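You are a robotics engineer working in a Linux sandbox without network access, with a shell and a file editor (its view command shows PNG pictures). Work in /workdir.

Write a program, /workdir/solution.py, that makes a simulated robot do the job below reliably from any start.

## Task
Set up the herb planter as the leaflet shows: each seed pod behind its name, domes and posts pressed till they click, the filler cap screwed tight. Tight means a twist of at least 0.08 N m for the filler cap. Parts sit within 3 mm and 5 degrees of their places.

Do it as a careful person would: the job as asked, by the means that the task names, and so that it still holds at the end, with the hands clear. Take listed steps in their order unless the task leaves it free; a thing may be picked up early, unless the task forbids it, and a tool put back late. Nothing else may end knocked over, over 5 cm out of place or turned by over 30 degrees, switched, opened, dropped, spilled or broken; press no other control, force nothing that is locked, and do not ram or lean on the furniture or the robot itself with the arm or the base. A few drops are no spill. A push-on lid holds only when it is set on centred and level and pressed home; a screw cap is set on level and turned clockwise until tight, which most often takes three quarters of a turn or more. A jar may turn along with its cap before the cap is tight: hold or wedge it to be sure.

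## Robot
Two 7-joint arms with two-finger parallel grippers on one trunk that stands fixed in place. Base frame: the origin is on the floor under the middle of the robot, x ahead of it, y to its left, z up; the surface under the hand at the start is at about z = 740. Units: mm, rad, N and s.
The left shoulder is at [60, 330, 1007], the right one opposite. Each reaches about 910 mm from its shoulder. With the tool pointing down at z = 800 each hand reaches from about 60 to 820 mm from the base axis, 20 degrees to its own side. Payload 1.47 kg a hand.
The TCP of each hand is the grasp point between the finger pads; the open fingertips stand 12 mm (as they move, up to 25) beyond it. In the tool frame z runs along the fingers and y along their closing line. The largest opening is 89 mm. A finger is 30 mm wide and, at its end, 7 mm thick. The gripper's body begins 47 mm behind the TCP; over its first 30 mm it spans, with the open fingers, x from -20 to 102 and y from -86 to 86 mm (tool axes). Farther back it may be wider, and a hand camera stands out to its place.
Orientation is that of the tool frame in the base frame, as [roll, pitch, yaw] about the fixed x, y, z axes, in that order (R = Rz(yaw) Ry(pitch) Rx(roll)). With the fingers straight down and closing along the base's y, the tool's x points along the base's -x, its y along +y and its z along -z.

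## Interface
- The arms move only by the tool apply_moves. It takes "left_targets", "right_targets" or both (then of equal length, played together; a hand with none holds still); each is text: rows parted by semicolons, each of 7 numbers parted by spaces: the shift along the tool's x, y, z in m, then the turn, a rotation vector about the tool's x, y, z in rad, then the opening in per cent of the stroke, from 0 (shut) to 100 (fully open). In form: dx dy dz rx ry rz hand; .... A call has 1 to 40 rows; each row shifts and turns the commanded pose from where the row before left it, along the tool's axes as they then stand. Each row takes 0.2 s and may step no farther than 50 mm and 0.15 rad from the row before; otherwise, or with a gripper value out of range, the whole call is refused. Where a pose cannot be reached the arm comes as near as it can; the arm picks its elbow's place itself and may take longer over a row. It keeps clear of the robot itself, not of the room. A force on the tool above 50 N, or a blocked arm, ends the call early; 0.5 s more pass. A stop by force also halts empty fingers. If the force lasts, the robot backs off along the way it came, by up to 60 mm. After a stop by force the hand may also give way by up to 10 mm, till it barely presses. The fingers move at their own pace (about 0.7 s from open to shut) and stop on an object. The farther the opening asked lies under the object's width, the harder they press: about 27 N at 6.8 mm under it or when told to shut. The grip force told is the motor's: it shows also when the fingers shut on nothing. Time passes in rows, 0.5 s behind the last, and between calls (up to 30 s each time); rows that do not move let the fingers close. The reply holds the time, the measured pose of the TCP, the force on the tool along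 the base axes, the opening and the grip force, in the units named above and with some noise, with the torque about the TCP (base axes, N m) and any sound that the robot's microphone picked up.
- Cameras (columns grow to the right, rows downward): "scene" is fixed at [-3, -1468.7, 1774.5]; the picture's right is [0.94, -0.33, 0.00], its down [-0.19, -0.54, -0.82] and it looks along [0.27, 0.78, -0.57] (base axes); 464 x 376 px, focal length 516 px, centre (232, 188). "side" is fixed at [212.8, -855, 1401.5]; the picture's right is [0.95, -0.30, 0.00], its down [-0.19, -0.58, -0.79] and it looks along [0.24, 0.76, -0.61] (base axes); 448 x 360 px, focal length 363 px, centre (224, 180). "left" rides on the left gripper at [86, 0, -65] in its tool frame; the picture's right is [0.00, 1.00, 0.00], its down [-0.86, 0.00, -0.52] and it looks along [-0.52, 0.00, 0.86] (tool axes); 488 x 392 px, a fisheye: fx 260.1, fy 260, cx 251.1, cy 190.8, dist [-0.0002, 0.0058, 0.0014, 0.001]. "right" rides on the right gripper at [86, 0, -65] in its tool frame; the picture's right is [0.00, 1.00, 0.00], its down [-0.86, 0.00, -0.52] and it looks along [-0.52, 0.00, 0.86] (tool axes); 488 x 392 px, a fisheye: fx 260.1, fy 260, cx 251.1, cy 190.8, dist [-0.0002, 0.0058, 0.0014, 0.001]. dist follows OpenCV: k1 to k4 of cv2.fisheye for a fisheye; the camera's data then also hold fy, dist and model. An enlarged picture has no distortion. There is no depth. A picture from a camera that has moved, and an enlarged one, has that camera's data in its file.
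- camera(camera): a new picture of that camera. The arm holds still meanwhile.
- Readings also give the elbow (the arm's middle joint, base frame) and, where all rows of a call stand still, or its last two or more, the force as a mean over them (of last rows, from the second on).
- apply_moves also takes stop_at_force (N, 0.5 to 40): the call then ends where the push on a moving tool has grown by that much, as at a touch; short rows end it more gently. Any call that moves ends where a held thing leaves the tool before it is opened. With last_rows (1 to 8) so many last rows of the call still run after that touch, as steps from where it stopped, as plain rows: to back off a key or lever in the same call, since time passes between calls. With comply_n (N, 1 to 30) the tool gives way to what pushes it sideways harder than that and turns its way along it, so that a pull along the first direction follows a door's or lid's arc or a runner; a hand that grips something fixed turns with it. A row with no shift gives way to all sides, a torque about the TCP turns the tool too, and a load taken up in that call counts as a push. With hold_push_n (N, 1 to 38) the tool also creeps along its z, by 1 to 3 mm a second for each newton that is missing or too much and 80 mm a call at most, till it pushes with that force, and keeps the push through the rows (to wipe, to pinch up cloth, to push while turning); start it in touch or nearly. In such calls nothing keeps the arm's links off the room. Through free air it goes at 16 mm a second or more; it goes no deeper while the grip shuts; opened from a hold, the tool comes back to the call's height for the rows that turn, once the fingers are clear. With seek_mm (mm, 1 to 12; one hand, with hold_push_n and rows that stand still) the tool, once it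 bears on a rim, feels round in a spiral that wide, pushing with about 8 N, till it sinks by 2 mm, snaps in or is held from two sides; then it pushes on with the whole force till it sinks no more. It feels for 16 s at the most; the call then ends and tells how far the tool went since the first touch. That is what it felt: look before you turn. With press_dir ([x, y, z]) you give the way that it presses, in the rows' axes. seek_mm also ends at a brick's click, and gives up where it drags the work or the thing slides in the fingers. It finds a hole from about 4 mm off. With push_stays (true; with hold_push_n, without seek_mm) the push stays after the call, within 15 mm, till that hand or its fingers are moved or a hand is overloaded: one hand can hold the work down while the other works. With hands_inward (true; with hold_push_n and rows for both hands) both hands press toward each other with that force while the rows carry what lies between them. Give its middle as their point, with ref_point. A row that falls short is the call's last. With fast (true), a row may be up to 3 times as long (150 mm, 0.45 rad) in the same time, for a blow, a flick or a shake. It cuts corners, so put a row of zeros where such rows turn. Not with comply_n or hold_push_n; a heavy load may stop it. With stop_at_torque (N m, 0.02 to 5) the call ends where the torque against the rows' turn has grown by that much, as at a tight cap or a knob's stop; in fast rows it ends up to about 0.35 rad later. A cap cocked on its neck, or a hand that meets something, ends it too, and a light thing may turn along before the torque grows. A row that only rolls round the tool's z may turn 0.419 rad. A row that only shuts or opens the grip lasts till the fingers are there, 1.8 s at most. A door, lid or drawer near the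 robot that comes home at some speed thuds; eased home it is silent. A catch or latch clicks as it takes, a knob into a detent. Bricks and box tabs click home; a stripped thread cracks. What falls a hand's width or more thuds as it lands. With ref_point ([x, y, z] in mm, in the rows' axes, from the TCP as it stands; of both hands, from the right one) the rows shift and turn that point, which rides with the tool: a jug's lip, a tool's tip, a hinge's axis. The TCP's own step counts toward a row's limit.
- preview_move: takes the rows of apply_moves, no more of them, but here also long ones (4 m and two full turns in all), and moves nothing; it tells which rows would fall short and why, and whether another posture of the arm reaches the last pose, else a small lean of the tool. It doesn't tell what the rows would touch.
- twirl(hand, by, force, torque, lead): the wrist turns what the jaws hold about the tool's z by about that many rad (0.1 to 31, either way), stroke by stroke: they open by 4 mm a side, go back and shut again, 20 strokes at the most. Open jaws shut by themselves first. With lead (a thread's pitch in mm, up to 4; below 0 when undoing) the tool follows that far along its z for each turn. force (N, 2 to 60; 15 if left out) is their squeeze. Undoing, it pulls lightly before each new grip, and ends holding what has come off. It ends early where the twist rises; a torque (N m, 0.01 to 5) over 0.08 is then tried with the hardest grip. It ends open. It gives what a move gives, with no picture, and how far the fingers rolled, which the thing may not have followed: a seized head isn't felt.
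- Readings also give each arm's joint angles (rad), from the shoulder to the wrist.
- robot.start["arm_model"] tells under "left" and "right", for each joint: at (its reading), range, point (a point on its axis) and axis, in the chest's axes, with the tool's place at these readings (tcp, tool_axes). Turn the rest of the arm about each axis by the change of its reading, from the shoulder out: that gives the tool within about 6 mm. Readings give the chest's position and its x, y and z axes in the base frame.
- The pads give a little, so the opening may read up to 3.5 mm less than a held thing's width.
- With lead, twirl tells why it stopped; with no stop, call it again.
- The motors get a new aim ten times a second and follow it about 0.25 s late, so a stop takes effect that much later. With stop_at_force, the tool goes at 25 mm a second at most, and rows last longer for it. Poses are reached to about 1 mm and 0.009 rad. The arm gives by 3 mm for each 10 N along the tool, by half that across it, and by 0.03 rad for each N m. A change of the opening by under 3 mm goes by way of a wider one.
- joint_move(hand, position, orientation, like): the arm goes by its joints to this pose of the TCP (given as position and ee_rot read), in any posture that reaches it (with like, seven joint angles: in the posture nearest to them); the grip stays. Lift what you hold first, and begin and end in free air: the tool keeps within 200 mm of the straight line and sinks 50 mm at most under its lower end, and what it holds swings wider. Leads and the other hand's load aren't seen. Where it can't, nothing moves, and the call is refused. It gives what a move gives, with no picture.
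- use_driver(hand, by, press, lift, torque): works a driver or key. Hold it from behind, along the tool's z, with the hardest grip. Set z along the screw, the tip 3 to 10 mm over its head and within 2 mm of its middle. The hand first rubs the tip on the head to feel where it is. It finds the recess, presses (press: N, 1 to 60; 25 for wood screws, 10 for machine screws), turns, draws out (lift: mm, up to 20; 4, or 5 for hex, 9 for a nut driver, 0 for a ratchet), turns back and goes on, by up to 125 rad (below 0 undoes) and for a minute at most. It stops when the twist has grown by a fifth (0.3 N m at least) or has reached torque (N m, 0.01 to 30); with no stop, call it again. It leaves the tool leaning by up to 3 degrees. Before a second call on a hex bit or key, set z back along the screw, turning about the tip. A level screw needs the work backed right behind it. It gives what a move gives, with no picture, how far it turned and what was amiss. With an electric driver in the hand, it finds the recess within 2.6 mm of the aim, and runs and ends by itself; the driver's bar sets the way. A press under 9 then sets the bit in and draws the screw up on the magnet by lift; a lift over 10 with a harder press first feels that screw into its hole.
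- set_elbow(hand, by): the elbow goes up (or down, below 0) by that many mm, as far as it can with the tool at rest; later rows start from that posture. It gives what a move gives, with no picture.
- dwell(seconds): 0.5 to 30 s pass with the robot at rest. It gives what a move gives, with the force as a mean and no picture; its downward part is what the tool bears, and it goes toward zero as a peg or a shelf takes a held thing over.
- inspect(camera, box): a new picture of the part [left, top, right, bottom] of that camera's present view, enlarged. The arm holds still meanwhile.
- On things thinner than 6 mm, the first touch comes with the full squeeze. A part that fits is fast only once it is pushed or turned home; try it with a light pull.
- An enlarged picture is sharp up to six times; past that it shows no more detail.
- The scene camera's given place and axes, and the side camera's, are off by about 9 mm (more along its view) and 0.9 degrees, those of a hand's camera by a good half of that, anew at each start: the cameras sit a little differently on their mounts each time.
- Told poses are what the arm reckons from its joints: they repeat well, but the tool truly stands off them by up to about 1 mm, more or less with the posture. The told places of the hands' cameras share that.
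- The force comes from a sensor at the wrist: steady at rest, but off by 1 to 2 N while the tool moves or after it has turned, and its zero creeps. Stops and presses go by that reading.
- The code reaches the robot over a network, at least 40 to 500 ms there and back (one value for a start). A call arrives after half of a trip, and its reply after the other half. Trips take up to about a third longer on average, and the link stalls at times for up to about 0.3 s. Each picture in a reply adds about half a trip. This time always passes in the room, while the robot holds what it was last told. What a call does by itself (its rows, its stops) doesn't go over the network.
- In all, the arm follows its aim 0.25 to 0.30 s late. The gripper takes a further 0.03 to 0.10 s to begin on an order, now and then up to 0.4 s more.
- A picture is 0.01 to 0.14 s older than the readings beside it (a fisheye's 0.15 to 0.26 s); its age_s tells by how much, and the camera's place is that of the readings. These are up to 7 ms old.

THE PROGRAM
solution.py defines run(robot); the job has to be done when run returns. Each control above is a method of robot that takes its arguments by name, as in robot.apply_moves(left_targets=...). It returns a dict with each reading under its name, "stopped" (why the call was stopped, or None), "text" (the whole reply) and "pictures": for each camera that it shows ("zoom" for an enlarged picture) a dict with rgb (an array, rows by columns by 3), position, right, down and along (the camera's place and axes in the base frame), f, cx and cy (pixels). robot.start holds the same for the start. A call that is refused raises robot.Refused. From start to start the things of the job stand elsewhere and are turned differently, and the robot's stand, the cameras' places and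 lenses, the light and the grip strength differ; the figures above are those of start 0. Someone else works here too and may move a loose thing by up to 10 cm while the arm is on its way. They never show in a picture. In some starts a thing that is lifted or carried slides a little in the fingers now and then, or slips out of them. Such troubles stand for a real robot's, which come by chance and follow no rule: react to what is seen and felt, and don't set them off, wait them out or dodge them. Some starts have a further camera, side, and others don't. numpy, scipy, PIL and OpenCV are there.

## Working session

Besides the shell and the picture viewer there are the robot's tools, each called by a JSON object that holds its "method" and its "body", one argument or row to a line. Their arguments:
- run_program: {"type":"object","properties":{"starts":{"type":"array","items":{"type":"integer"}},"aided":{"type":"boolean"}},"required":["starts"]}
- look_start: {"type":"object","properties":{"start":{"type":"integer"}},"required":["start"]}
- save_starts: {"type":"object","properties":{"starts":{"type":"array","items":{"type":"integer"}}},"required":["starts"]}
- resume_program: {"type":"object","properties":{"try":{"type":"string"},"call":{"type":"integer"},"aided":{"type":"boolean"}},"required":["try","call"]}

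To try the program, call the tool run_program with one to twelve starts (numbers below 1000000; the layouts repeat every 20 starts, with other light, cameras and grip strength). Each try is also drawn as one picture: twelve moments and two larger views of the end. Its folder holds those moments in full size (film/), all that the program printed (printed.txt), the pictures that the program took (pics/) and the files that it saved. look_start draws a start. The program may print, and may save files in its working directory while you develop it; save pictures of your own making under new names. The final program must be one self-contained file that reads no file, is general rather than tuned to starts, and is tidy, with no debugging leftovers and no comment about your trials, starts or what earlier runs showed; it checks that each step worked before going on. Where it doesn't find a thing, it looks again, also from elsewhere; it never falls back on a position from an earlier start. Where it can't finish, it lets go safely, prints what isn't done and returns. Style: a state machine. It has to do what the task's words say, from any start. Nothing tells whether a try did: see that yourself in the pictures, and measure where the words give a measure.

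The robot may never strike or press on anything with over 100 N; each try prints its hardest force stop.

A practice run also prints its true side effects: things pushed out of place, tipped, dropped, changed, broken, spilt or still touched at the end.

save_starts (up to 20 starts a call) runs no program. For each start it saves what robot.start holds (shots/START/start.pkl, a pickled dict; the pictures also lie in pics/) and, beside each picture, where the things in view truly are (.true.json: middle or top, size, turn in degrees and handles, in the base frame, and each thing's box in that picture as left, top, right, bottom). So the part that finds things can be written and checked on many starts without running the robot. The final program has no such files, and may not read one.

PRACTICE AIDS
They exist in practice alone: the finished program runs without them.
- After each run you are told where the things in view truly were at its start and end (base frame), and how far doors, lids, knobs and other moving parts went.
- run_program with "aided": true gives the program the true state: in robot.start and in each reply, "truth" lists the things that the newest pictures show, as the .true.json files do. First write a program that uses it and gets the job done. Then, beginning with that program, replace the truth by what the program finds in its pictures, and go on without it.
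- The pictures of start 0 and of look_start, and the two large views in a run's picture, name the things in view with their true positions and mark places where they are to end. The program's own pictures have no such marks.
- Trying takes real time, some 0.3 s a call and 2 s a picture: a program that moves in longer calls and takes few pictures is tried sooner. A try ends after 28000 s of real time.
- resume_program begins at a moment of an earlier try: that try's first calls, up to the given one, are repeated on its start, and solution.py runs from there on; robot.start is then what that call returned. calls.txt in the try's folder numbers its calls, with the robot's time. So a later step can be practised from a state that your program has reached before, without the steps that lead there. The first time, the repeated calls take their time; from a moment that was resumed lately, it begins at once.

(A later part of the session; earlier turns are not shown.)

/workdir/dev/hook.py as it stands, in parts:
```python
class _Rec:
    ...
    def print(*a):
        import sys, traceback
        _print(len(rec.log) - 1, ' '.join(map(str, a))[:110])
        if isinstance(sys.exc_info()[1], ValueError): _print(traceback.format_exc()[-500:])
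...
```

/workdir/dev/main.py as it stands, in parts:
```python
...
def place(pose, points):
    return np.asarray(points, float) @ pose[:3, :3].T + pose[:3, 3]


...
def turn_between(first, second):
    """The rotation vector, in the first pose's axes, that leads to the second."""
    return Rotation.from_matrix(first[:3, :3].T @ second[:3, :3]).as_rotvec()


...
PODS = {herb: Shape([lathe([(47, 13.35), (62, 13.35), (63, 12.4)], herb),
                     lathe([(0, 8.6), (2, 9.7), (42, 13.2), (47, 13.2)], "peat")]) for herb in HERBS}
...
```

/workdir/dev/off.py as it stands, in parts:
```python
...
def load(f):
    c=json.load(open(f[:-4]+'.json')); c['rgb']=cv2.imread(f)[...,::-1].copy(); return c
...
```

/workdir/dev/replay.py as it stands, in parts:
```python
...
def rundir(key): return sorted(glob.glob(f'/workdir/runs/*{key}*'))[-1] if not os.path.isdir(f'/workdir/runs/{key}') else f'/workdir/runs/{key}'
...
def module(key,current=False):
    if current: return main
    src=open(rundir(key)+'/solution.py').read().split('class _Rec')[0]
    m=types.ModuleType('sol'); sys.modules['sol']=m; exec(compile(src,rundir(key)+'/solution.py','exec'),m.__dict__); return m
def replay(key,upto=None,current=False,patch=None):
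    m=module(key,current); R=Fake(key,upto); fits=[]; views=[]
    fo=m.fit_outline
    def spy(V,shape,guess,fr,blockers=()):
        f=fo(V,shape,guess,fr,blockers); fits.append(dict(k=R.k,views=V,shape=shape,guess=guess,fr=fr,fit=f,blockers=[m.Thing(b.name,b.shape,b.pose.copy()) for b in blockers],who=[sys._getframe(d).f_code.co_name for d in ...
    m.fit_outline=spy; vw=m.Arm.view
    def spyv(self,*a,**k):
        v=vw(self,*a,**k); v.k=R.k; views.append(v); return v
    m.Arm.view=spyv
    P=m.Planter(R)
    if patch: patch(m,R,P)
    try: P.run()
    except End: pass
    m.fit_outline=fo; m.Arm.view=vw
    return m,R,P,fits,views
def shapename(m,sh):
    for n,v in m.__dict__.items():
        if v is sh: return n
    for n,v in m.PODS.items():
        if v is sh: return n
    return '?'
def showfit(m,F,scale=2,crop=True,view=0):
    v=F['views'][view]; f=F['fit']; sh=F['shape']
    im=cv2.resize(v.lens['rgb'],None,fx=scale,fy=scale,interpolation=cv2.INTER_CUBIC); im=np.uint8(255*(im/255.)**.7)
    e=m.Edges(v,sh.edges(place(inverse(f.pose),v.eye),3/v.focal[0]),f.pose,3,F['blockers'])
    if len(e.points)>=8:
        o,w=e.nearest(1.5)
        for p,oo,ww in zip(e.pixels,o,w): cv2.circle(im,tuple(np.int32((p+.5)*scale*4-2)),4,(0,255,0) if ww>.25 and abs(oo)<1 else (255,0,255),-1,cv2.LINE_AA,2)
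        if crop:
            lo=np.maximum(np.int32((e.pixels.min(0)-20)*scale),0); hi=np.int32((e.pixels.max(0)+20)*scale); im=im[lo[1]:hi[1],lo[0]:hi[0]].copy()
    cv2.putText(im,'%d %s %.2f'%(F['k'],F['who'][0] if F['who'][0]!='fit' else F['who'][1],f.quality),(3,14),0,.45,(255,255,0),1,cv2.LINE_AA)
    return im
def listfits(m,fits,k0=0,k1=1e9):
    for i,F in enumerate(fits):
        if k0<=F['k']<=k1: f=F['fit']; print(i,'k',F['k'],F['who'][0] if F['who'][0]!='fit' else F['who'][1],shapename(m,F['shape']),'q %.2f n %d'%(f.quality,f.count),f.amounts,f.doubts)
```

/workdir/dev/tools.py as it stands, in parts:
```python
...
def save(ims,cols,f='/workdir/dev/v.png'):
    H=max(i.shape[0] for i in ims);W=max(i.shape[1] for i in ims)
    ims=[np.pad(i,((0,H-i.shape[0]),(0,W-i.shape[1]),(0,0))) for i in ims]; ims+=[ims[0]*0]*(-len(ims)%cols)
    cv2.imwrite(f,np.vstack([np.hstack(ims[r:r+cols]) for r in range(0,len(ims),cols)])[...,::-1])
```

{"method": "run_program", "body": {
  "starts": [1,2,7,8,10,11]
}}

```text
start 1: the program ran to its end; ended at 798 s after 383 calls; force stops 0; side effects: none; picture: runs/016_start1/film.png
truly, at the start (base frame, mm): planter tank middle [520.0, 39.0, 775.0], turned -94.0 degrees; planting deck middle [391.0, 18.0, 748.0], turned -92.0 degrees; net pot middle [401.0, 259.0, 767.0], turned 44.0 degrees; basil seed pod middle [720.0, -214.0, 772.0], turned -83.0 degrees; net pot middle [400.0, 410.0, 767.0], turned -67.0 degrees; sage seed pod middle [638.0, -230.0, 772.0], turned -109.0 degrees; net pot middle [478.0, 275.0, 767.0], turned -105.0 degrees; thyme seed pod middle [669.0, -327.0, 772.0], turned -67.0 degrees; net pot middle [626.0, 434.0, 767.0], turned 122.0 degrees; mint seed pod middle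 [653.0, -280.0, 772.0], turned -91.0 degrees; net pot middle [499.0, 397.0, 767.0], turned -121.0 degrees; chives seed pod middle [605.0, -353.0, 772.0], turned -86.0 degrees; lamp bar middle [644.0, -4.0, 750.0], turned 92.0 degrees; grow dome middle [403.0, -194.0, 755.0], turned 83.0 degrees; grow dome middle [406.0, -271.0, 755.0], turned 0.0 degrees; grow dome middle [404.0, -393.0, 755.0], turned -72.0 degrees
truly, at the end (base frame, mm): planter tank middle [519.0, 39.0, 775.0], turned -94.0 degrees; planting deck middle [499.0, 42.0, 802.0], turned -94.0 degrees; net pot middle [504.0, 102.0, 795.0], turned -4.0 degrees; basil seed pod middle [509.0, 160.0, 802.0], turned -30.0 degrees; net pot middle [509.0, 160.0, 795.0], turned -138.0 degrees; sage seed pod middle [504.0, 102.0, 802.0], turned 7.0 degrees; net pot middle [491.0, -78.0, 795.0], turned -111.0 degrees; thyme seed pod middle [499.0, 42.0, 802.0], turned 61.0 degrees; net pot middle [500.0, 42.0, 795.0], turned 45.0 degrees; mint seed pod middle [496.0, -18.0, 802.0], turned -44.0 degrees; net pot middle [495.0, -18.0, 795.0], turned 158.0 degrees; chives seed pod middle [491.0, -77.0, 802.0], turned -29.0 degrees; lamp bar middle [498.0, 40.0, 947.0], turned 86.0 degrees; grow dome middle [509.0, 160.0, 828.0], turned 79.0 degrees; grow dome middle [495.0, -18.0, 828.0], turned 42.0 degrees; grow dome middle [500.0, 42.0, 828.0], turned 15.0 degrees
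340 lower (lamp bar): it caught on the way down
359 lower (lamp bar): it caught on the way down
383 The planter is set up.
real 1295 cpu 60 calls 384

start 2: the program crashed; ended at 746 s after 368 calls; force stops 0; side effects: none; picture: runs/016_start2/film.png
truly, at the start (base frame, mm): planter tank middle [540.0, -29.0, 775.0], turned -89.0 degrees; planting deck middle [407.0, -74.0, 748.0], turned -89.0 degrees; net pot middle [569.0, 220.0, 767.0], turned 111.0 degrees; basil seed pod middle [652.0, -314.0, 772.0], turned -100.0 degrees; net pot middle [426.0, 358.0, 767.0], turned 2.0 degrees; sage seed pod middle [594.0, -300.0, 772.0], turned -5.0 degrees; net pot middle [394.0, 269.0, 767.0], turned -76.0 degrees; thyme seed pod middle [748.0, -363.0, 772.0], turned -86.0 degrees; net pot middle [641.0, 361.0, 767.0], turned -49.0 degrees; mint seed pod middle [637.0, -392.0, 772.0], turned -107.0 degrees; net pot middle [421.0, 170.0, 767.0], turned 110.0 degrees; chives seed pod middle [610.0, -450.0, 772.0], turned -95.0 degrees; lamp bar middle [648.0, -41.0, 750.0], turned -93.0 degrees; grow dome middle [425.0, -279.0, 755.0], turned 83.0 degrees; grow dome middle [426.0, -393.0, 755.0], turned -98.0 degrees; grow dome middle [425.0, -463.0, 755.0], turned -80.0 degrees
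truly, at the end (base frame, mm): planter tank middle [541.0, -29.0, 775.0], turned -89.0 degrees; planting deck middle [520.0, -28.0, 802.0], turned -89.0 degrees; net pot middle [521.0, -27.0, 795.0], turned 68.0 degrees; basil seed pod middle [517.0, 92.0, 802.0], turned -40.0 degrees; net pot middle [517.0, 93.0, 795.0], turned -60.0 degrees; sage seed pod middle [520.0, 33.0, 802.0], turned 55.0 degrees; net pot middle [523.0, -148.0, 795.0], turned -93.0 degrees; thyme seed pod middle [520.0, -28.0, 802.0], turned -40.0 degrees; net pot middle [522.0, -89.0, 795.0], turned -121.0 degrees; mint seed pod middle [522.0, -89.0, 802.0], turned -44.0 degrees; net pot middle [520.0, 33.0, 795.0], turned 66.0 degrees; chives seed pod middle [523.0, -148.0, 802.0], turned -33.0 degrees; lamp bar middle [648.0, -41.0, 750.0], turned -93.0 degrees; grow dome middle [520.0, 33.0, 828.0], turned 132.0 degrees; grow dome middle [426.0, -393.0, 755.0], turned -98.0 degrees; grow dome middle [345.0, -556.0, 755.0], turned -7.0 degrees
40 align (filler cap): the tank is not where it was
52 align (filler cap): the tank is not where it was
96 pick (net pot): the fingers shut to 0 mm
330 carry (dome): stopped in row 1 (right hand): the held thing left the tool; the commanded pose is now the measu
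real 1079 cpu 80 calls 369
Traceback (most recent call last):
  File "solution.py", line 1825, in run
    _run(rec)
    ~~~~^^^^^
  File "solution.py", line 1788, in run
    Planter(robot).run()
    ~~~~~~~~~~~~~~~~~~^^
  File "solution.py", line 1396, in run
    state = state()
  File "solution.py", line 1536, in choose
    plans = [plan for job, part in parts for plan in self.planner.plans(self.planner.under(self.due(), part) or job, part)]
                                                     ~~~~~~~~~~~~~~~~~~^^^^^^^^^^^^^^^^^^^^^^^^^^^^^^^^^^^^^^^^^^^^^^^^^^^
  File "solution.py", line 1357, in plans
    found += [plan for arm in self.arms for plan in self.indirect(job, part, arm)]
                                                    ~~~~~~~~~~~~~^^^^^^^^^^^^^^^^
  File "solution.py", line 1327, in indirect
    if giving > -np.inf and (next_grip := self.next_grip(kind, part, arm, taker, grip)) is not None:
                                          ~~~~~~~~~~~~~~^^^^^^^^^^^^^^^^^^^^^^^^^^^^^^
  File "solution.py", line 1344, in next_grip
    offered, rated = self.offered(giver, grip), []
                     ~~~~~~~~~~~~^^^^^^^^^^^^^
  File "solution.py", line 1338, in offered
    return poses[poses[1][2, 2] > poses[0][2, 2] + 0.3]
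           ~~~~~^^^^^^^^^^^^^^^^^^^^^^^^^^^^^^^^^^^^^^^
TypeError: list indices must be integers or slices, not numpy.bool

start 7: the program ran to its end; ended at 1155 s after 393 calls; force stops 0; side effects: none; picture: runs/016_start7/film.png
truly, at the start (base frame, mm): planter tank middle [521.0, -5.0, 775.0], turned -93.0 degrees; planting deck middle [395.0, -30.0, 748.0], turned -96.0 degrees; net pot middle [399.0, 270.0, 767.0], turned -63.0 degrees; basil seed pod middle [666.0, -230.0, 772.0], turned -98.0 degrees; net pot middle [597.0, 380.0, 767.0], turned 58.0 degrees; sage seed pod middle [582.0, -232.0, 772.0], turned -72.0 degrees; net pot middle [776.0, 235.0, 767.0], turned 169.0 degrees; thyme seed pod middle [716.0, -287.0, 772.0], turned -114.0 degrees; net pot middle [485.0, 451.0, 767.0], turned -19.0 degrees; mint seed pod middle [583.0, -284.0, 772.0], turned -100.0 degrees; net pot middle [558.0, 248.0, 767.0], turned 82.0 degrees; chives seed pod middle [609.0, -353.0, 772.0], turned -107.0 degrees; lamp bar middle [641.0, -3.0, 750.0], turned -88.0 degrees; grow dome middle [381.0, -269.0, 755.0], turned -5.0 degrees; grow dome middle [413.0, -342.0, 755.0], turned -79.0 degrees; grow dome middle [426.0, -466.0, 755.0], turned -72.0 degrees
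truly, at the end (base frame, mm): planter tank middle [520.0, -5.0, 775.0], turned -93.0 degrees; planting deck middle [394.0, -31.0, 748.0], turned -93.0 degrees; net pot middle [399.0, 270.0, 767.0], turned -63.0 degrees; basil seed pod middle [666.0, -230.0, 772.0], turned -98.0 degrees; net pot middle [597.0, 380.0, 767.0], turned 58.0 degrees; sage seed pod middle [582.0, -232.0, 772.0], turned -72.0 degrees; net pot middle [776.0, 235.0, 767.0], turned 169.0 degrees; thyme seed pod middle [716.0, -287.0, 772.0], turned -114.0 degrees; net pot middle [485.0, 451.0, 767.0], turned -19.0 degrees; mint seed pod middle [583.0, -284.0, 772.0], turned -100.0 degrees; net pot middle [558.0, 248.0, 767.0], turned 82.0 degrees; chives seed pod middle [609.0, -353.0, 772.0], turned -107.0 degrees; lamp bar middle [641.0, -3.0, 750.0], turned -88.0 degrees; grow dome middle [381.0, -269.0, 755.0], turned -5.0 degrees; grow dome middle [413.0, -342.0, 755.0], turned -79.0 degrees; grow dome middle [426.0, -466.0, 755.0], turned -72.0 degrees
52 pick (deck): stopped in row 4 (right hand): the held thing left the tool; the commanded pose is now the measur
96 hunt: the arm did not get there
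136 hunt: the arm did not get there
176 hunt: the arm did not get there
216 hunt: the arm did not get there
261 choose: not found: deck
302 hunt: the arm did not get there
349 choose: not found: deck
390 hunt: the arm did not get there
393 Not done: deck, net pot, net pot, net pot, net pot, net pot, basil pod, sage pod, thyme pod, mint pod, chives 
real 1572 cpu 244 calls 394

start 8: the program ran to its end; ended at 747 s after 356 calls; force stops 0; side effects: none; picture: runs/016_start8/film.png
truly, at the start (base frame, mm): planter tank middle [435.0, -5.0, 775.0], turned -83.0 degrees; planting deck middle [280.0, 29.0, 748.0], turned -92.0 degrees; net pot middle [472.0, 401.0, 767.0], turned 32.0 degrees; basil seed pod middle [575.0, -274.0, 772.0], turned -94.0 degrees; net pot middle [521.0, 272.0, 767.0], turned 35.0 degrees; sage seed pod middle [472.0, -257.0, 772.0], turned -60.0 degrees; net pot middle [415.0, 300.0, 767.0], turned 149.0 degrees; thyme seed pod middle [562.0, -365.0, 772.0], turned 12.0 degrees; net pot middle [328.0, 300.0, 767.0], turned -88.0 degrees; mint seed pod middle [495.0, -324.0, 772.0], turned -101.0 degrees; net pot middle [337.0, 400.0, 767.0], turned 71.0 degrees; chives seed pod middle [507.0, -377.0, 772.0], turned -92.0 degrees; lamp bar middle [565.0, -51.0, 750.0], turned -94.0 degrees; grow dome middle [284.0, -179.0, 755.0], turned 68.0 degrees; grow dome middle [322.0, -306.0, 755.0], turned -69.0 degrees; grow dome middle [338.0, -435.0, 755.0], turned -84.0 degrees
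truly, at the end (base frame, mm): planter tank middle [434.0, -6.0, 775.0], turned -83.0 degrees; planting deck middle [414.0, -7.0, 802.0], turned -83.0 degrees; net pot middle [415.0, -6.0, 795.0], turned -50.0 degrees; basil seed pod middle [400.0, 113.0, 802.0], turned -42.0 degrees; net pot middle [429.0, -126.0, 795.0], turned 30.0 degrees; sage seed pod middle [409.0, 52.0, 802.0], turned -11.0 degrees; net pot middle [408.0, 52.0, 795.0], turned 76.0 degrees; thyme seed pod middle [415.0, -6.0, 802.0], turned 78.0 degrees; net pot middle [423.0, -67.0, 795.0], turned -156.0 degrees; mint seed pod middle [423.0, -67.0, 802.0], turned -110.0 degrees; net pot middle [401.0, 113.0, 795.0], turned 4.0 degrees; chives seed pod middle [429.0, -125.0, 802.0], turned -42.0 degrees; lamp bar middle [413.0, -7.0, 947.0], turned -83.0 degrees; grow dome middle [408.0, 52.0, 828.0], turned 60.0 degrees; grow dome middle [415.0, -6.0, 828.0], turned -2.0 degrees; grow dome middle [423.0, -67.0, 828.0], turned -3.0 degrees
40 align (filler cap): the tank is not where it was
356 The planter is set up.
real 1153 cpu 57 calls 357

start 10: the program ran to its end; ended at 745 s after 353 calls; force stops 0; side effects: none; picture: runs/016_start10/film.png
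truly, at the start (base frame, mm): planter tank middle [420.0, -117.0, 775.0], turned -90.0 degrees; planting deck middle [301.0, -96.0, 748.0], turned 85.0 degrees; net pot middle [356.0, 250.0, 767.0], turned -179.0 degrees; basil seed pod middle [576.0, -348.0, 772.0], turned -118.0 degrees; net pot middle [616.0, 93.0, 767.0], turned -20.0 degrees; sage seed pod middle [427.0, -354.0, 772.0], turned -61.0 degrees; net pot middle [452.0, 312.0, 767.0], turned -101.0 degrees; thyme seed pod middle [491.0, -336.0, 772.0], turned -84.0 degrees; net pot middle [371.0, 156.0, 767.0], turned -113.0 degrees; mint seed pod middle [574.0, -417.0, 772.0], turned -58.0 degrees; net pot middle [472.0, 214.0, 767.0], turned 145.0 degrees; chives seed pod middle [475.0, -396.0, 772.0], turned -96.0 degrees; lamp bar middle [531.0, -79.0, 750.0], turned -92.0 degrees; grow dome middle [270.0, -359.0, 755.0], turned -89.0 degrees; grow dome middle [304.0, -436.0, 755.0], turned -93.0 degrees; grow dome middle [275.0, -501.0, 755.0], turned -90.0 degrees
truly, at the end (base frame, mm): planter tank middle [420.0, -118.0, 775.0], turned -90.0 degrees; planting deck middle [400.0, -117.0, 802.0], turned 90.0 degrees; net pot middle [400.0, -56.0, 795.0], turned 118.0 degrees; basil seed pod middle [400.0, 4.0, 802.0], turned -46.0 degrees; net pot middle [400.0, -176.0, 795.0], turned -67.0 degrees; sage seed pod middle [401.0, -55.0, 802.0], turned 3.0 degrees; net pot middle [400.0, -117.0, 795.0], turned 179.0 degrees; thyme seed pod middle [400.0, -117.0, 802.0], turned 3.0 degrees; net pot middle [400.0, 4.0, 795.0], turned -102.0 degrees; mint seed pod middle [400.0, -176.0, 802.0], turned 26.0 degrees; net pot middle [400.0, -237.0, 795.0], turned 146.0 degrees; chives seed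 pod middle [400.0, -236.0, 802.0], turned -34.0 degrees; lamp bar middle [399.0, -117.0, 947.0], turned -90.0 degrees; grow dome middle [400.0, -237.0, 828.0], turned -74.0 degrees; grow dome middle [400.0, -176.0, 828.0], turned -6.0 degrees; grow dome middle [400.0, -117.0, 828.0], turned -89.0 degrees
353 The planter is set up.
real 1144 cpu 57 calls 354

start 11: the program ran to its end; ended at 735 s after 368 calls; force stops 0; side effects: none; picture: runs/016_start11/film.png
truly, at the start (base frame, mm): planter tank middle [441.0, -97.0, 775.0], turned -92.0 degrees; planting deck middle [304.0, -136.0, 748.0], turned -101.0 degrees; net pot middle [291.0, 102.0, 767.0], turned 67.0 degrees; basil seed pod middle [569.0, -389.0, 772.0], turned 160.0 degrees; net pot middle [688.0, 247.0, 767.0], turned -144.0 degrees; sage seed pod middle [463.0, -339.0, 772.0], turned 116.0 degrees; net pot middle [443.0, 265.0, 767.0], turned -140.0 degrees; thyme seed pod middle [599.0, -449.0, 772.0], turned -99.0 degrees; net pot middle [451.0, 174.0, 767.0], turned 137.0 degrees; mint seed pod middle [486.0, -425.0, 772.0], turned -92.0 degrees; net pot middle [544.0, 329.0, 767.0], turned 95.0 degrees; chives seed pod middle [524.0, -472.0, 772.0], turned -106.0 degrees; lamp bar middle [577.0, -143.0, 750.0], turned 86.0 degrees; grow dome middle [302.0, -359.0, 755.0], turned 68.0 degrees; grow dome middle [308.0, -443.0, 755.0], turned -70.0 degrees; grow dome middle [333.0, -525.0, 755.0], turned -78.0 degrees
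truly, at the end (base frame, mm): planter tank middle [441.0, -96.0, 775.0], turned -92.0 degrees; planting deck middle [421.0, -95.0, 802.0], turned -92.0 degrees; net pot middle [425.0, 25.0, 795.0], turned 77.0 degrees; basil seed pod middle [425.0, 25.0, 802.0], turned -125.0 degrees; net pot middle [420.0, -154.0, 795.0], turned 139.0 degrees; sage seed pod middle [424.0, -34.0, 802.0], turned 175.0 degrees; net pot middle [421.0, -94.0, 795.0], turned 158.0 degrees; thyme seed pod middle [421.0, -94.0, 802.0], turned -24.0 degrees; net pot middle [418.0, -214.0, 795.0], turned 135.0 degrees; mint seed pod middle [420.0, -155.0, 802.0], turned -21.0 degrees; net pot middle [424.0, -35.0, 795.0], turned 20.0 degrees; chives seed pod middle [418.0, -214.0, 802.0], turned -49.0 degrees; lamp bar middle [420.0, -96.0, 947.0], turned 88.0 degrees; grow dome middle [421.0, -94.0, 828.0], turned 127.0 degrees; grow dome middle [425.0, 25.0, 828.0], turned 34.0 degrees; grow dome middle [424.0, -35.0, 828.0], turned 11.0 degrees
343 lower (lamp bar): it caught on the way down
368 The planter is set up.
real 1132 cpu 56 calls 369
```

```bash
cd /workdir/dev; sed -i 's/return poses\[poses\[1\]\[2, 2\] > poses\[0\]\[2, 2\] + 0.3\]/return poses[1] if poses[1][2, 2] > poses[0][2, 2] + 0.3 else poses[0]/' src/e_plan.py
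python - <<'EOF'
s=open('/workdir/dev/replay.py').read()
i=s.index('def listfits')
s=s[:i]+'''def who(F): return F['who'][0] if F['who'][0] not in('fit','<genexpr>') else F['who'][1]
def delta(F):
    f=F['fit']; g=F['guess']; c=F['shape'].middle
    return 'd',(place(f.pose,c)-place(g,c)).round(1),'r',(1000*(g[:3,:3]@turn_between(g,f.pose))).round(0)
def listfits(m,fits,k0=0,k1=1e9,names=None):
    for i,F in enumerate(fits):
        if k0<=F['k']<=k1 and (not names or who(F) in names): f=F['fit']; print('k',F['k'],who(F),shapename(m,F['shape']),'q %.2f n %d'%(f.quality,f.count),*delta(F))
def cached(key,upto=None):
    import io,contextlib
    fn=rundir(key)+'/fits.pkl'; m=module(key)
    if os.path.exists(fn):
        d=pickle.load(open(fn,'rb'))
        for F in d: F['shape']=getattr(m,F['sn']) if F['sn'] not in m.PODS else m.PODS[F['sn']]
        return m,d
    with contextlib.redirect_stdout(io.StringIO()): m,R,P,fits,views=replay(key)
    for F in fits: F['sn']=shapename(m,F['shape'])
    pickle.dump(fits,open(fn,'wb')); return m,fits
'''
s=s.replace("    except End: pass\n","    except (End,TypeError): pass\n").replace("F['who'][0] if F['who'][0]!='fit' else F['who'][1],f.quality","who(F),f.quality")
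open('/workdir/dev/replay.py','w').write(s)
EOF
cat > f.py <<'EOF'
# f.py RUN k0 k1 [names] [show]
from replay import *
m,fits=cached(sys.argv[1]); k0,k1=int(sys.argv[2]),int(sys.argv[3]); names=sys.argv[4].split(',') if len(sys.argv)>4 and sys.argv[4]!='-' else None
listfits(m,fits,k0,k1,names)
if len(sys.argv)>5:
    ims=[cv2.resize(showfit(m,F,2,False,v),None,fx=.45,fy=.45,interpolation=cv2.INTER_AREA) for F in fits if k0<=F['k']<=k1 and (not names or who(F) in names) for v in range(min(len(F['views']),int(sys.argv[5])))]
    save(ims,4)
EOF
(for r in 016_start1 016_start11 016_start10; do python f.py $r 0 0; done &  for r in 016_start2 016_start8; do python f.py $r 0 0; done; wait); python f.py 016_start1 325 390 measure_load,follow,watch,check 2; python f.py 016_start11 325 390 measure_load,follow,watch,check | tail -12
```

```text
k 334 measure_load BAR q 0.95 n 118 d [ 0.  -0.  -0.6] r [-3.  0. -3.]
k 334 measure_load BAR q 0.95 n 118 d [ 0.  -0.  -0.6] r [-3.  0. -2.]
k 338 follow TANK q 0.84 n 315 d [-0.1 -1.9  0. ] r [0. 0. 0.]
k 338 watch BAR q 0.84 n 192 d [ 1.1 -0.3  0.8] r [-3.  0. -0.]
k 353 measure_load BAR q 0.65 n 116 d [-0.5  0.1  0.5] r [ 5. -0. -7.]
k 353 measure_load BAR q 0.65 n 121 d [-0.2  0.5  1.6] r [ 17.  -1. -11.]
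k 357 follow TANK q 0.81 n 323 d [-0.1  0.7  0. ] r [0. 0. 0.]
k 357 watch BAR q 0.51 n 171 d [ 0.   0.  -0.2] r [-28.   2.  -0.]
k 371 measure_load BAR q 0.62 n 107 d [-0.1  0.   0.5] r [-7.  1. -4.]
k 371 measure_load BAR q 0.78 n 106 d [-0.3  0.2 -0. ] r [-25.   2.   1.]
k 375 follow TANK q 0.78 n 273 d [ 0.6 -0.6  0. ] r [0. 0. 0.]
k 375 watch BAR q 0.69 n 215 d [0.3 0.3 0. ] r [-6.  0.  0.]
k 380 check BAR q 1.00 n 155 d [-0.6  0.1  0.3] r [-6.  0. -3.]
k 327 check POST q 0.82 n 87 d [-0.1 -0.   0.1] r [0. 0. 0.]
k 337 measure_load BAR q 0.97 n 133 d [-0. -0. -0.] r [-3.  0. -0.]
k 337 measure_load BAR q 0.98 n 132 d [-0. -0. -0.] r [-3.  0. -0.]
k 341 follow TANK q 0.68 n 320 d [-0.3 -1.5  0. ] r [0. 0. 0.]
k 341 watch BAR q 0.86 n 194 d [-0.   1.6  0.6] r [ 2. -0. -0.]
k 356 measure_load BAR q 0.83 n 134 d [ 0.1 -0.  -0.6] r [-3.  0.  0.]
k 356 measure_load BAR q 0.83 n 134 d [ 0.1  0.  -0.6] r [-3.  0.  0.]
k 360 follow TANK q 0.83 n 325 d [ 0.1 -0.1  0. ] r [0. 0. 0.]
k 360 watch BAR q 0.73 n 164 d [ 0.5 -0.4  0.6] r [ 2. -0. -0.]
k 365 check BAR q 0.95 n 155 d [-0.7 -0.   0.8] r [-11.   0.  -1.]
```

View /workdir/dev/v.png

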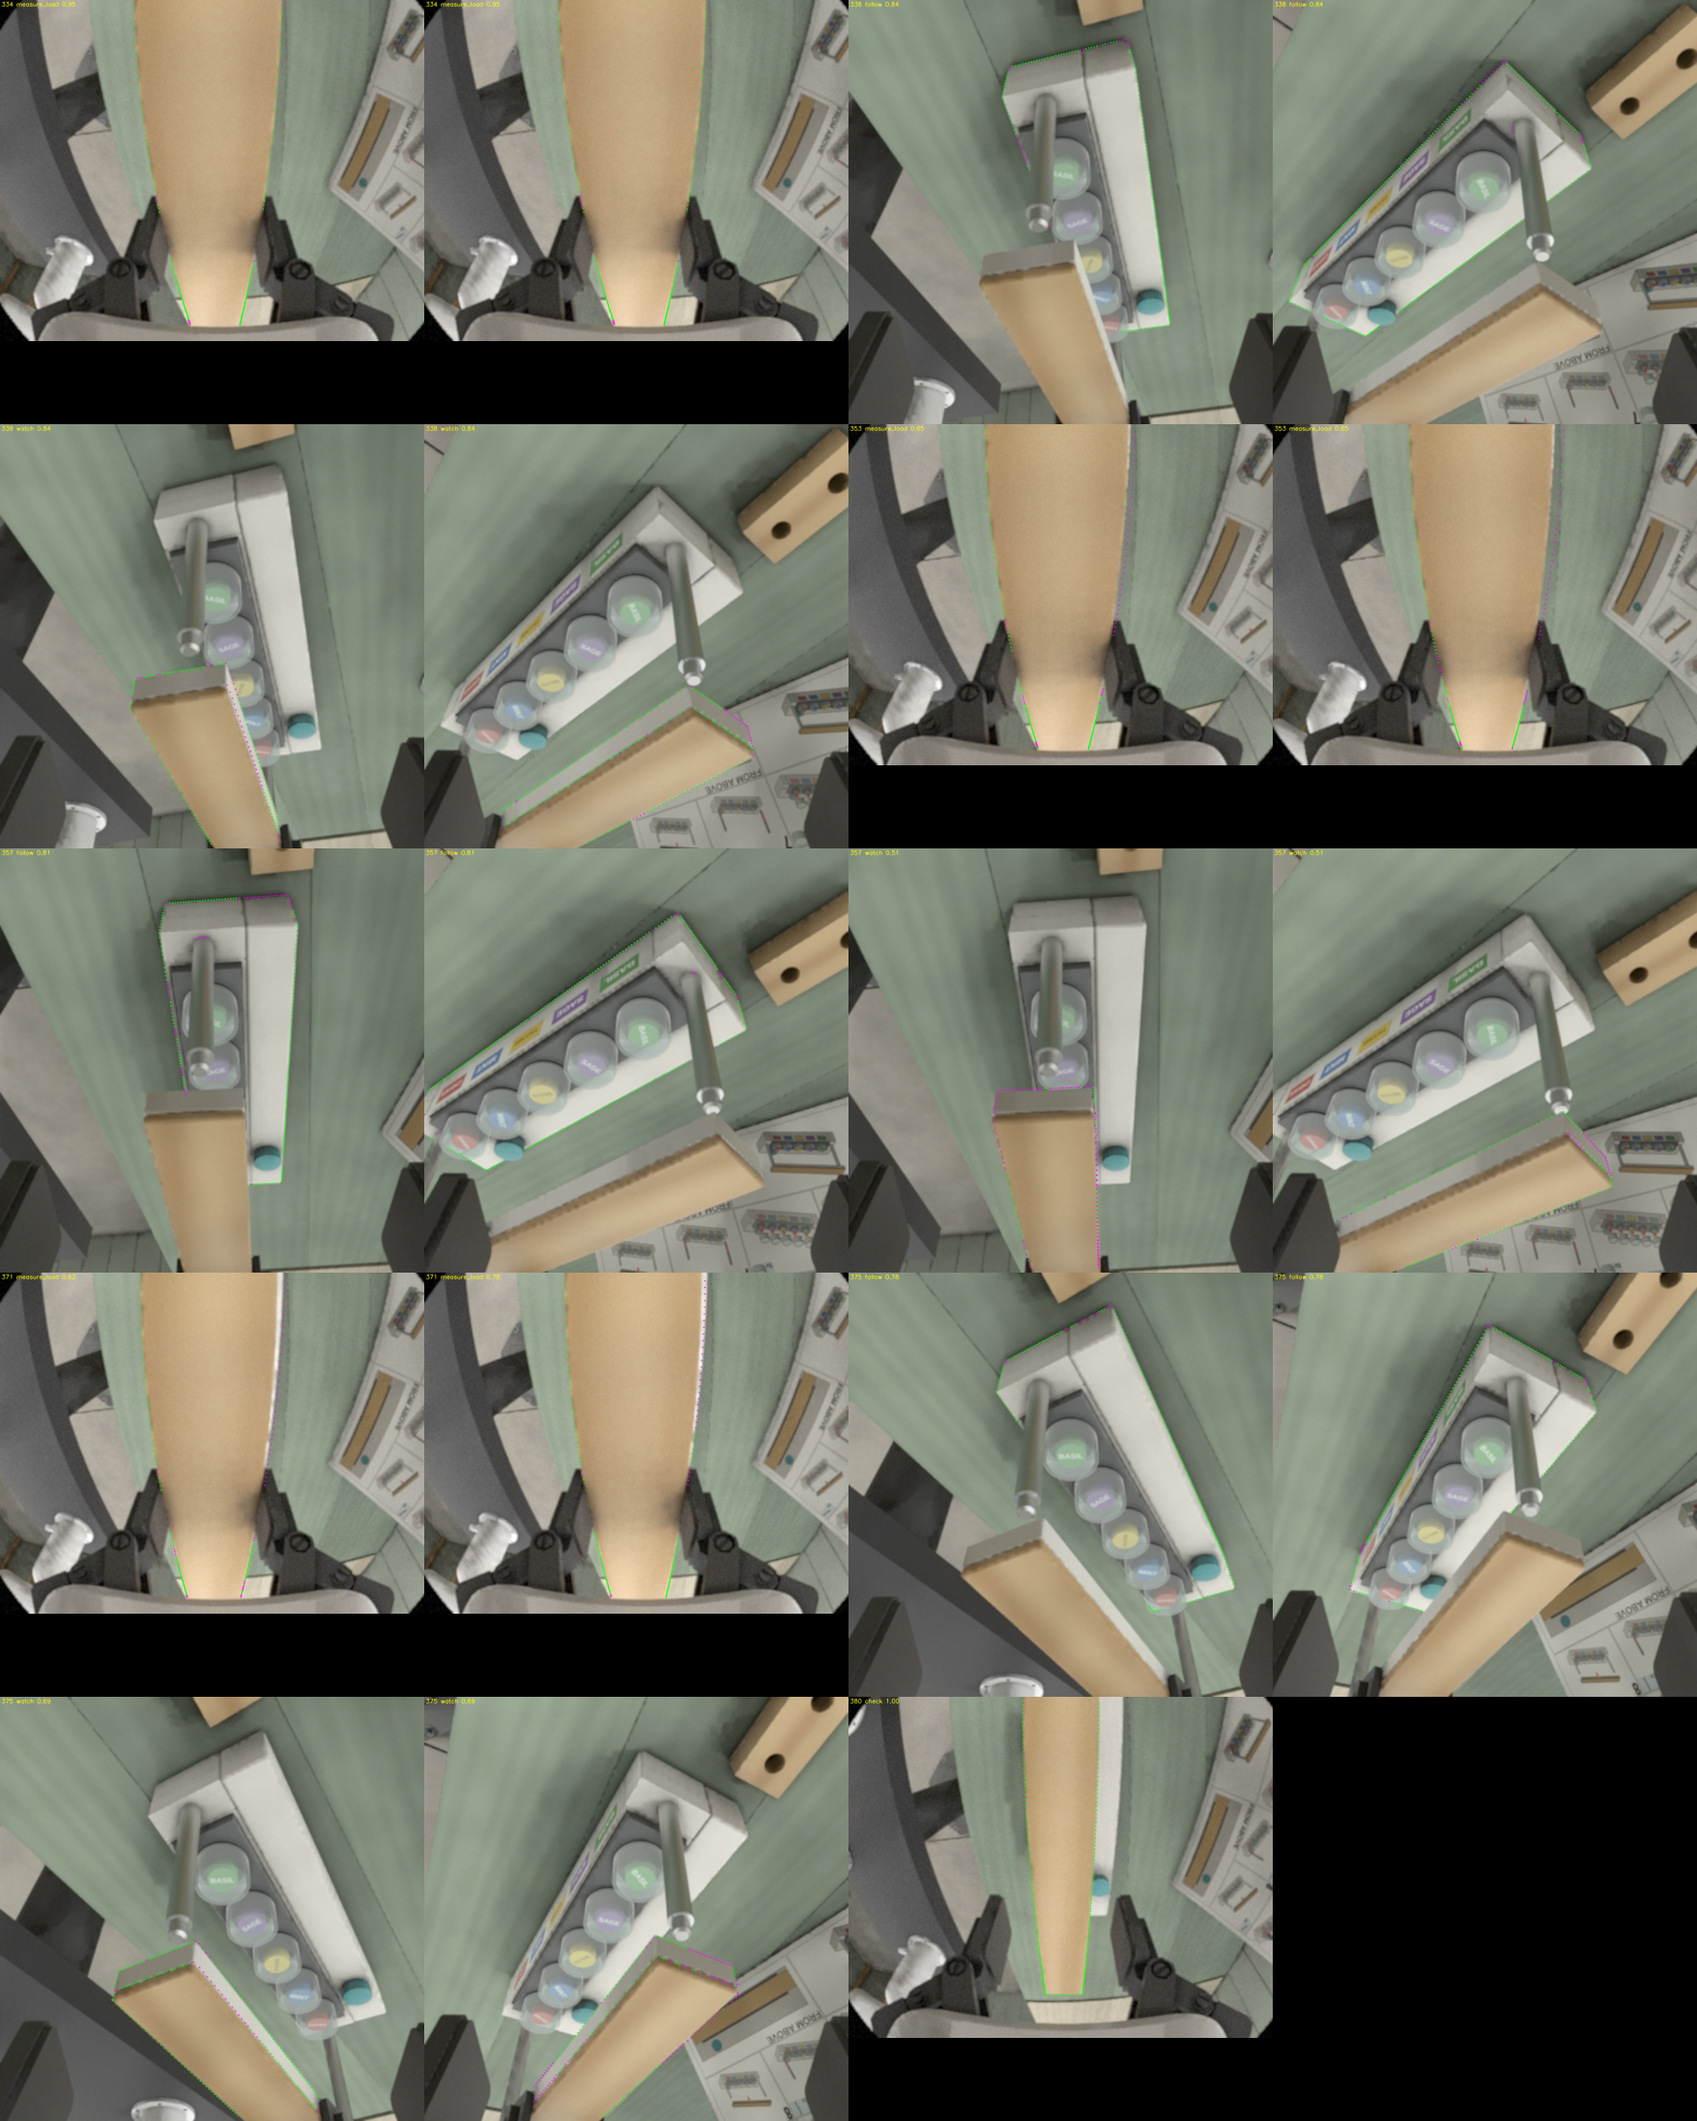

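```bash
cd /workdir/dev; for r in 016_start1 016_start8 016_start10 016_start11; do python f.py $r 30 45 follow; done;  python f.py 016_start2 30 70 follow 1; cp v.png v2.png; python - <<'EOF'
from replay import *
import collections
st=collections.defaultdict(list)
for r in ('016_start1','016_start2','016_start8','016_start10','016_start11'):
    m,fits=cached(r); prev=None
    for F in fits:
        w=who(F)
        if w in('measure_load','follow','check','find'):
            if w=='measure_load': w+=str(int(F['fr'][0].search))
            c=np.zeros(3); d=place(F['fit'].pose,c)-place(F['guess'],c); T=F['views'][0].tool
            st[w,'pod' if F['sn'] in m.PODS else F['sn']].append([F['fit'].quality,*(T[:3,:3].T@d),(T[:3,:3].T@F['guess'][:3,:3]@turn_between(F['guess'],F['fit'].pose))[1]*100])
for k in sorted(st):
    a=np.array(st[k]); print(k,len(a),'q min %.2f med %.2f'%(a[:,0].min(),np.median(a[:,0])),'mean',a[:,1:].mean(0).round(1),'max',np.abs(a[:,1:]).max(0).round(1))
EOF
```

```text
k 40 follow TANK q 0.61 n 74 d [-1.7  0.1  0. ] r [0. 0. 0.]
k 40 follow TANK q 0.35 n 69 d [ 1.3 -0.1  0. ] r [0. 0. 0.]
k 42 follow TANK q 0.60 n 47 d [-0.8  0.6  0. ] r [0. 0. 0.]
k 42 follow TANK q 0.68 n 64 d [-0.6 -0.1  0. ] r [0. 0. 0.]
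k 40 follow TANK q 0.39 n 61 d [0.4 0.1 0. ] r [0. 0. 0.]
k 52 follow TANK q 0.41 n 59 d [ 0.4 -0.   0. ] r [0. 0. 0.]
k 64 follow TANK q 0.47 n 60 d [ 0.4 -0.   0. ] r [0. 0. 0.]
('check', 'BAR') 4 q min 0.95 med 0.97 mean [-0.1 -0.6 -0.  -0.7] max [0.2 1.1 0.8 1.1]
('check', 'CAP') 5 q min 0.85 med 0.87 mean [-0.1  0.1  0.5  0. ] max [0.6 0.4 0.9 0. ]
('check', 'DECK') 5 q min 0.70 med 0.80 mean [ 0.6 -0.7  0.4 -0. ] max [1.3 1.1 0.8 0.1]
('check', 'DOME') 23 q min 0.97 med 0.99 mean [0.5 0.3 0.8 0. ] max [1.4 1.  1.9 0. ]
('check', 'POST') 8 q min 0.64 med 0.81 mean [-0.   0.1  0.5  0. ] max [0.1 0.4 1.6 0. ]
('check', 'POT') 25 q min 0.69 med 0.78 mean [ 0.3  0.  -0.7  0. ] max [1.1 1.  1.4 0. ]
('check', 'pod') 25 q min 0.89 med 1.00 mean [ 0.3  0.2 -0.4  0. ] max [0.6 1.  1.6 0. ]
('find', 'BAR') 4 q min 0.99 med 1.00 mean [-0.2 -0.2  0.   0. ] max [1.5 0.4 0.1 0. ]
('find', 'CAP') 5 q min 0.88 med 0.93 mean [-0.2 -0.2  0.   0. ] max [0.7 0.6 0.1 0. ]
('find', 'DECK') 5 q min 0.96 med 0.97 mean [-0.3 -0.   0.  -0. ] max [1.3 0.5 0.2 0. ]
('find', 'DOME') 24 q min 0.73 med 0.92 mean [-0.6  0.2  0.1  0. ] max [1.3 1.1 0.2 0. ]
('find', 'POT') 26 q min 0.72 med 0.78 mean [ 0.5 -0.2 -0.   0. ] max [1.7 1.3 0.2 0. ]
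('find', 'STAND') 8 q min 0.68 med 0.76 mean [ 0.1 -0.1 -0.  -0. ] max [1.5 1.  0.2 0. ]
('find', 'pod') 25 q min 0.78 med 0.84 mean [-0.2 -0.2 -0.   0. ] max [1.1 2.2 0.1 0. ]
('follow', 'DECK') 25 q min 0.69 med 0.93 mean [0.1 0.  0.  0. ] max [1.1 0.7 0.2 0. ]
('follow', 'POT') 48 q min 0.49 med 0.72 mean [ 0.1  0.  -0.   0. ] max [2.  1.5 0.1 0. ]
('follow', 'TANK') 28 q min 0.35 med 0.79 mean [-0.4  0.3  0.1  0. ] max [2.4 3.3 0.4 0. ]
('measure_load12', 'BAR') 7 q min 0.65 med 0.83 mean [ 0.1 -0.1  0.2 -0.3] max [0.6 0.3 1.6 2.5]
('measure_load12', 'CAP') 8 q min 0.63 med 0.67 mean [-0.2  0.   0.2 -0.5] max [1.3 0.1 1.3 4.3]
('measure_load12', 'DECK') 5 q min 0.80 med 0.90 mean [ 0.1  0.   0.5 -0.4] max [0.7 0.1 0.9 0.7]
('measure_load12', 'DOME') 23 q min 0.90 med 0.98 mean [-0.   0.   0.6  2.4] max [0.6 0.1 2.  4.8]
('measure_load12', 'POST') 8 q min 0.67 med 0.88 mean [-0.8  0.1  0.8 -0.7] max [2.3 0.3 3.4 4.2]
('measure_load12', 'POT') 25 q min 0.54 med 0.66 mean [-0.9  0.   0.2 -2.8] max [3.3 0.1 0.9 6.3]
('measure_load12', 'pod') 25 q min 0.59 med 0.84 mean [0.6 0.  0.7 2.5] max [3.5 0.2 3.8 6.1]
('measure_load3', 'BAR') 7 q min 0.62 med 0.83 mean [-0.  -0.1  0.3 -0.3] max [0.1 0.5 0.9 0.7]
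('measure_load3', 'CAP') 8 q min 0.62 med 0.67 mean [-0.   0.   0.1  0. ] max [0.1 0.1 0.3 0.2]
('measure_load3', 'DECK') 5 q min 0.80 med 0.91 mean [ 0.1  0.   0.5 -0.3] max [0.6 0.1 0.8 0.6]
('measure_load3', 'DOME') 23 q min 0.88 med 0.98 mean [-0.2  0.   0.5  0.5] max [0.8 0.1 2.  1.3]
('measure_load3', 'POST') 8 q min 0.72 med 0.89 mean [-0.5  0.1 -0.1 -0.2] max [0.9 0.3 0.6 0.5]
('measure_load3', 'POT') 25 q min 0.49 med 0.62 mean [-0.1  0.   0.2 -0.4] max [0.9 0.1 0.7 0.7]
('measure_load3', 'pod') 25 q min 0.61 med 0.75 mean [ 0.1 -0.   0.4  0.6] max [1.2 0.2 2.2 1.4]
```

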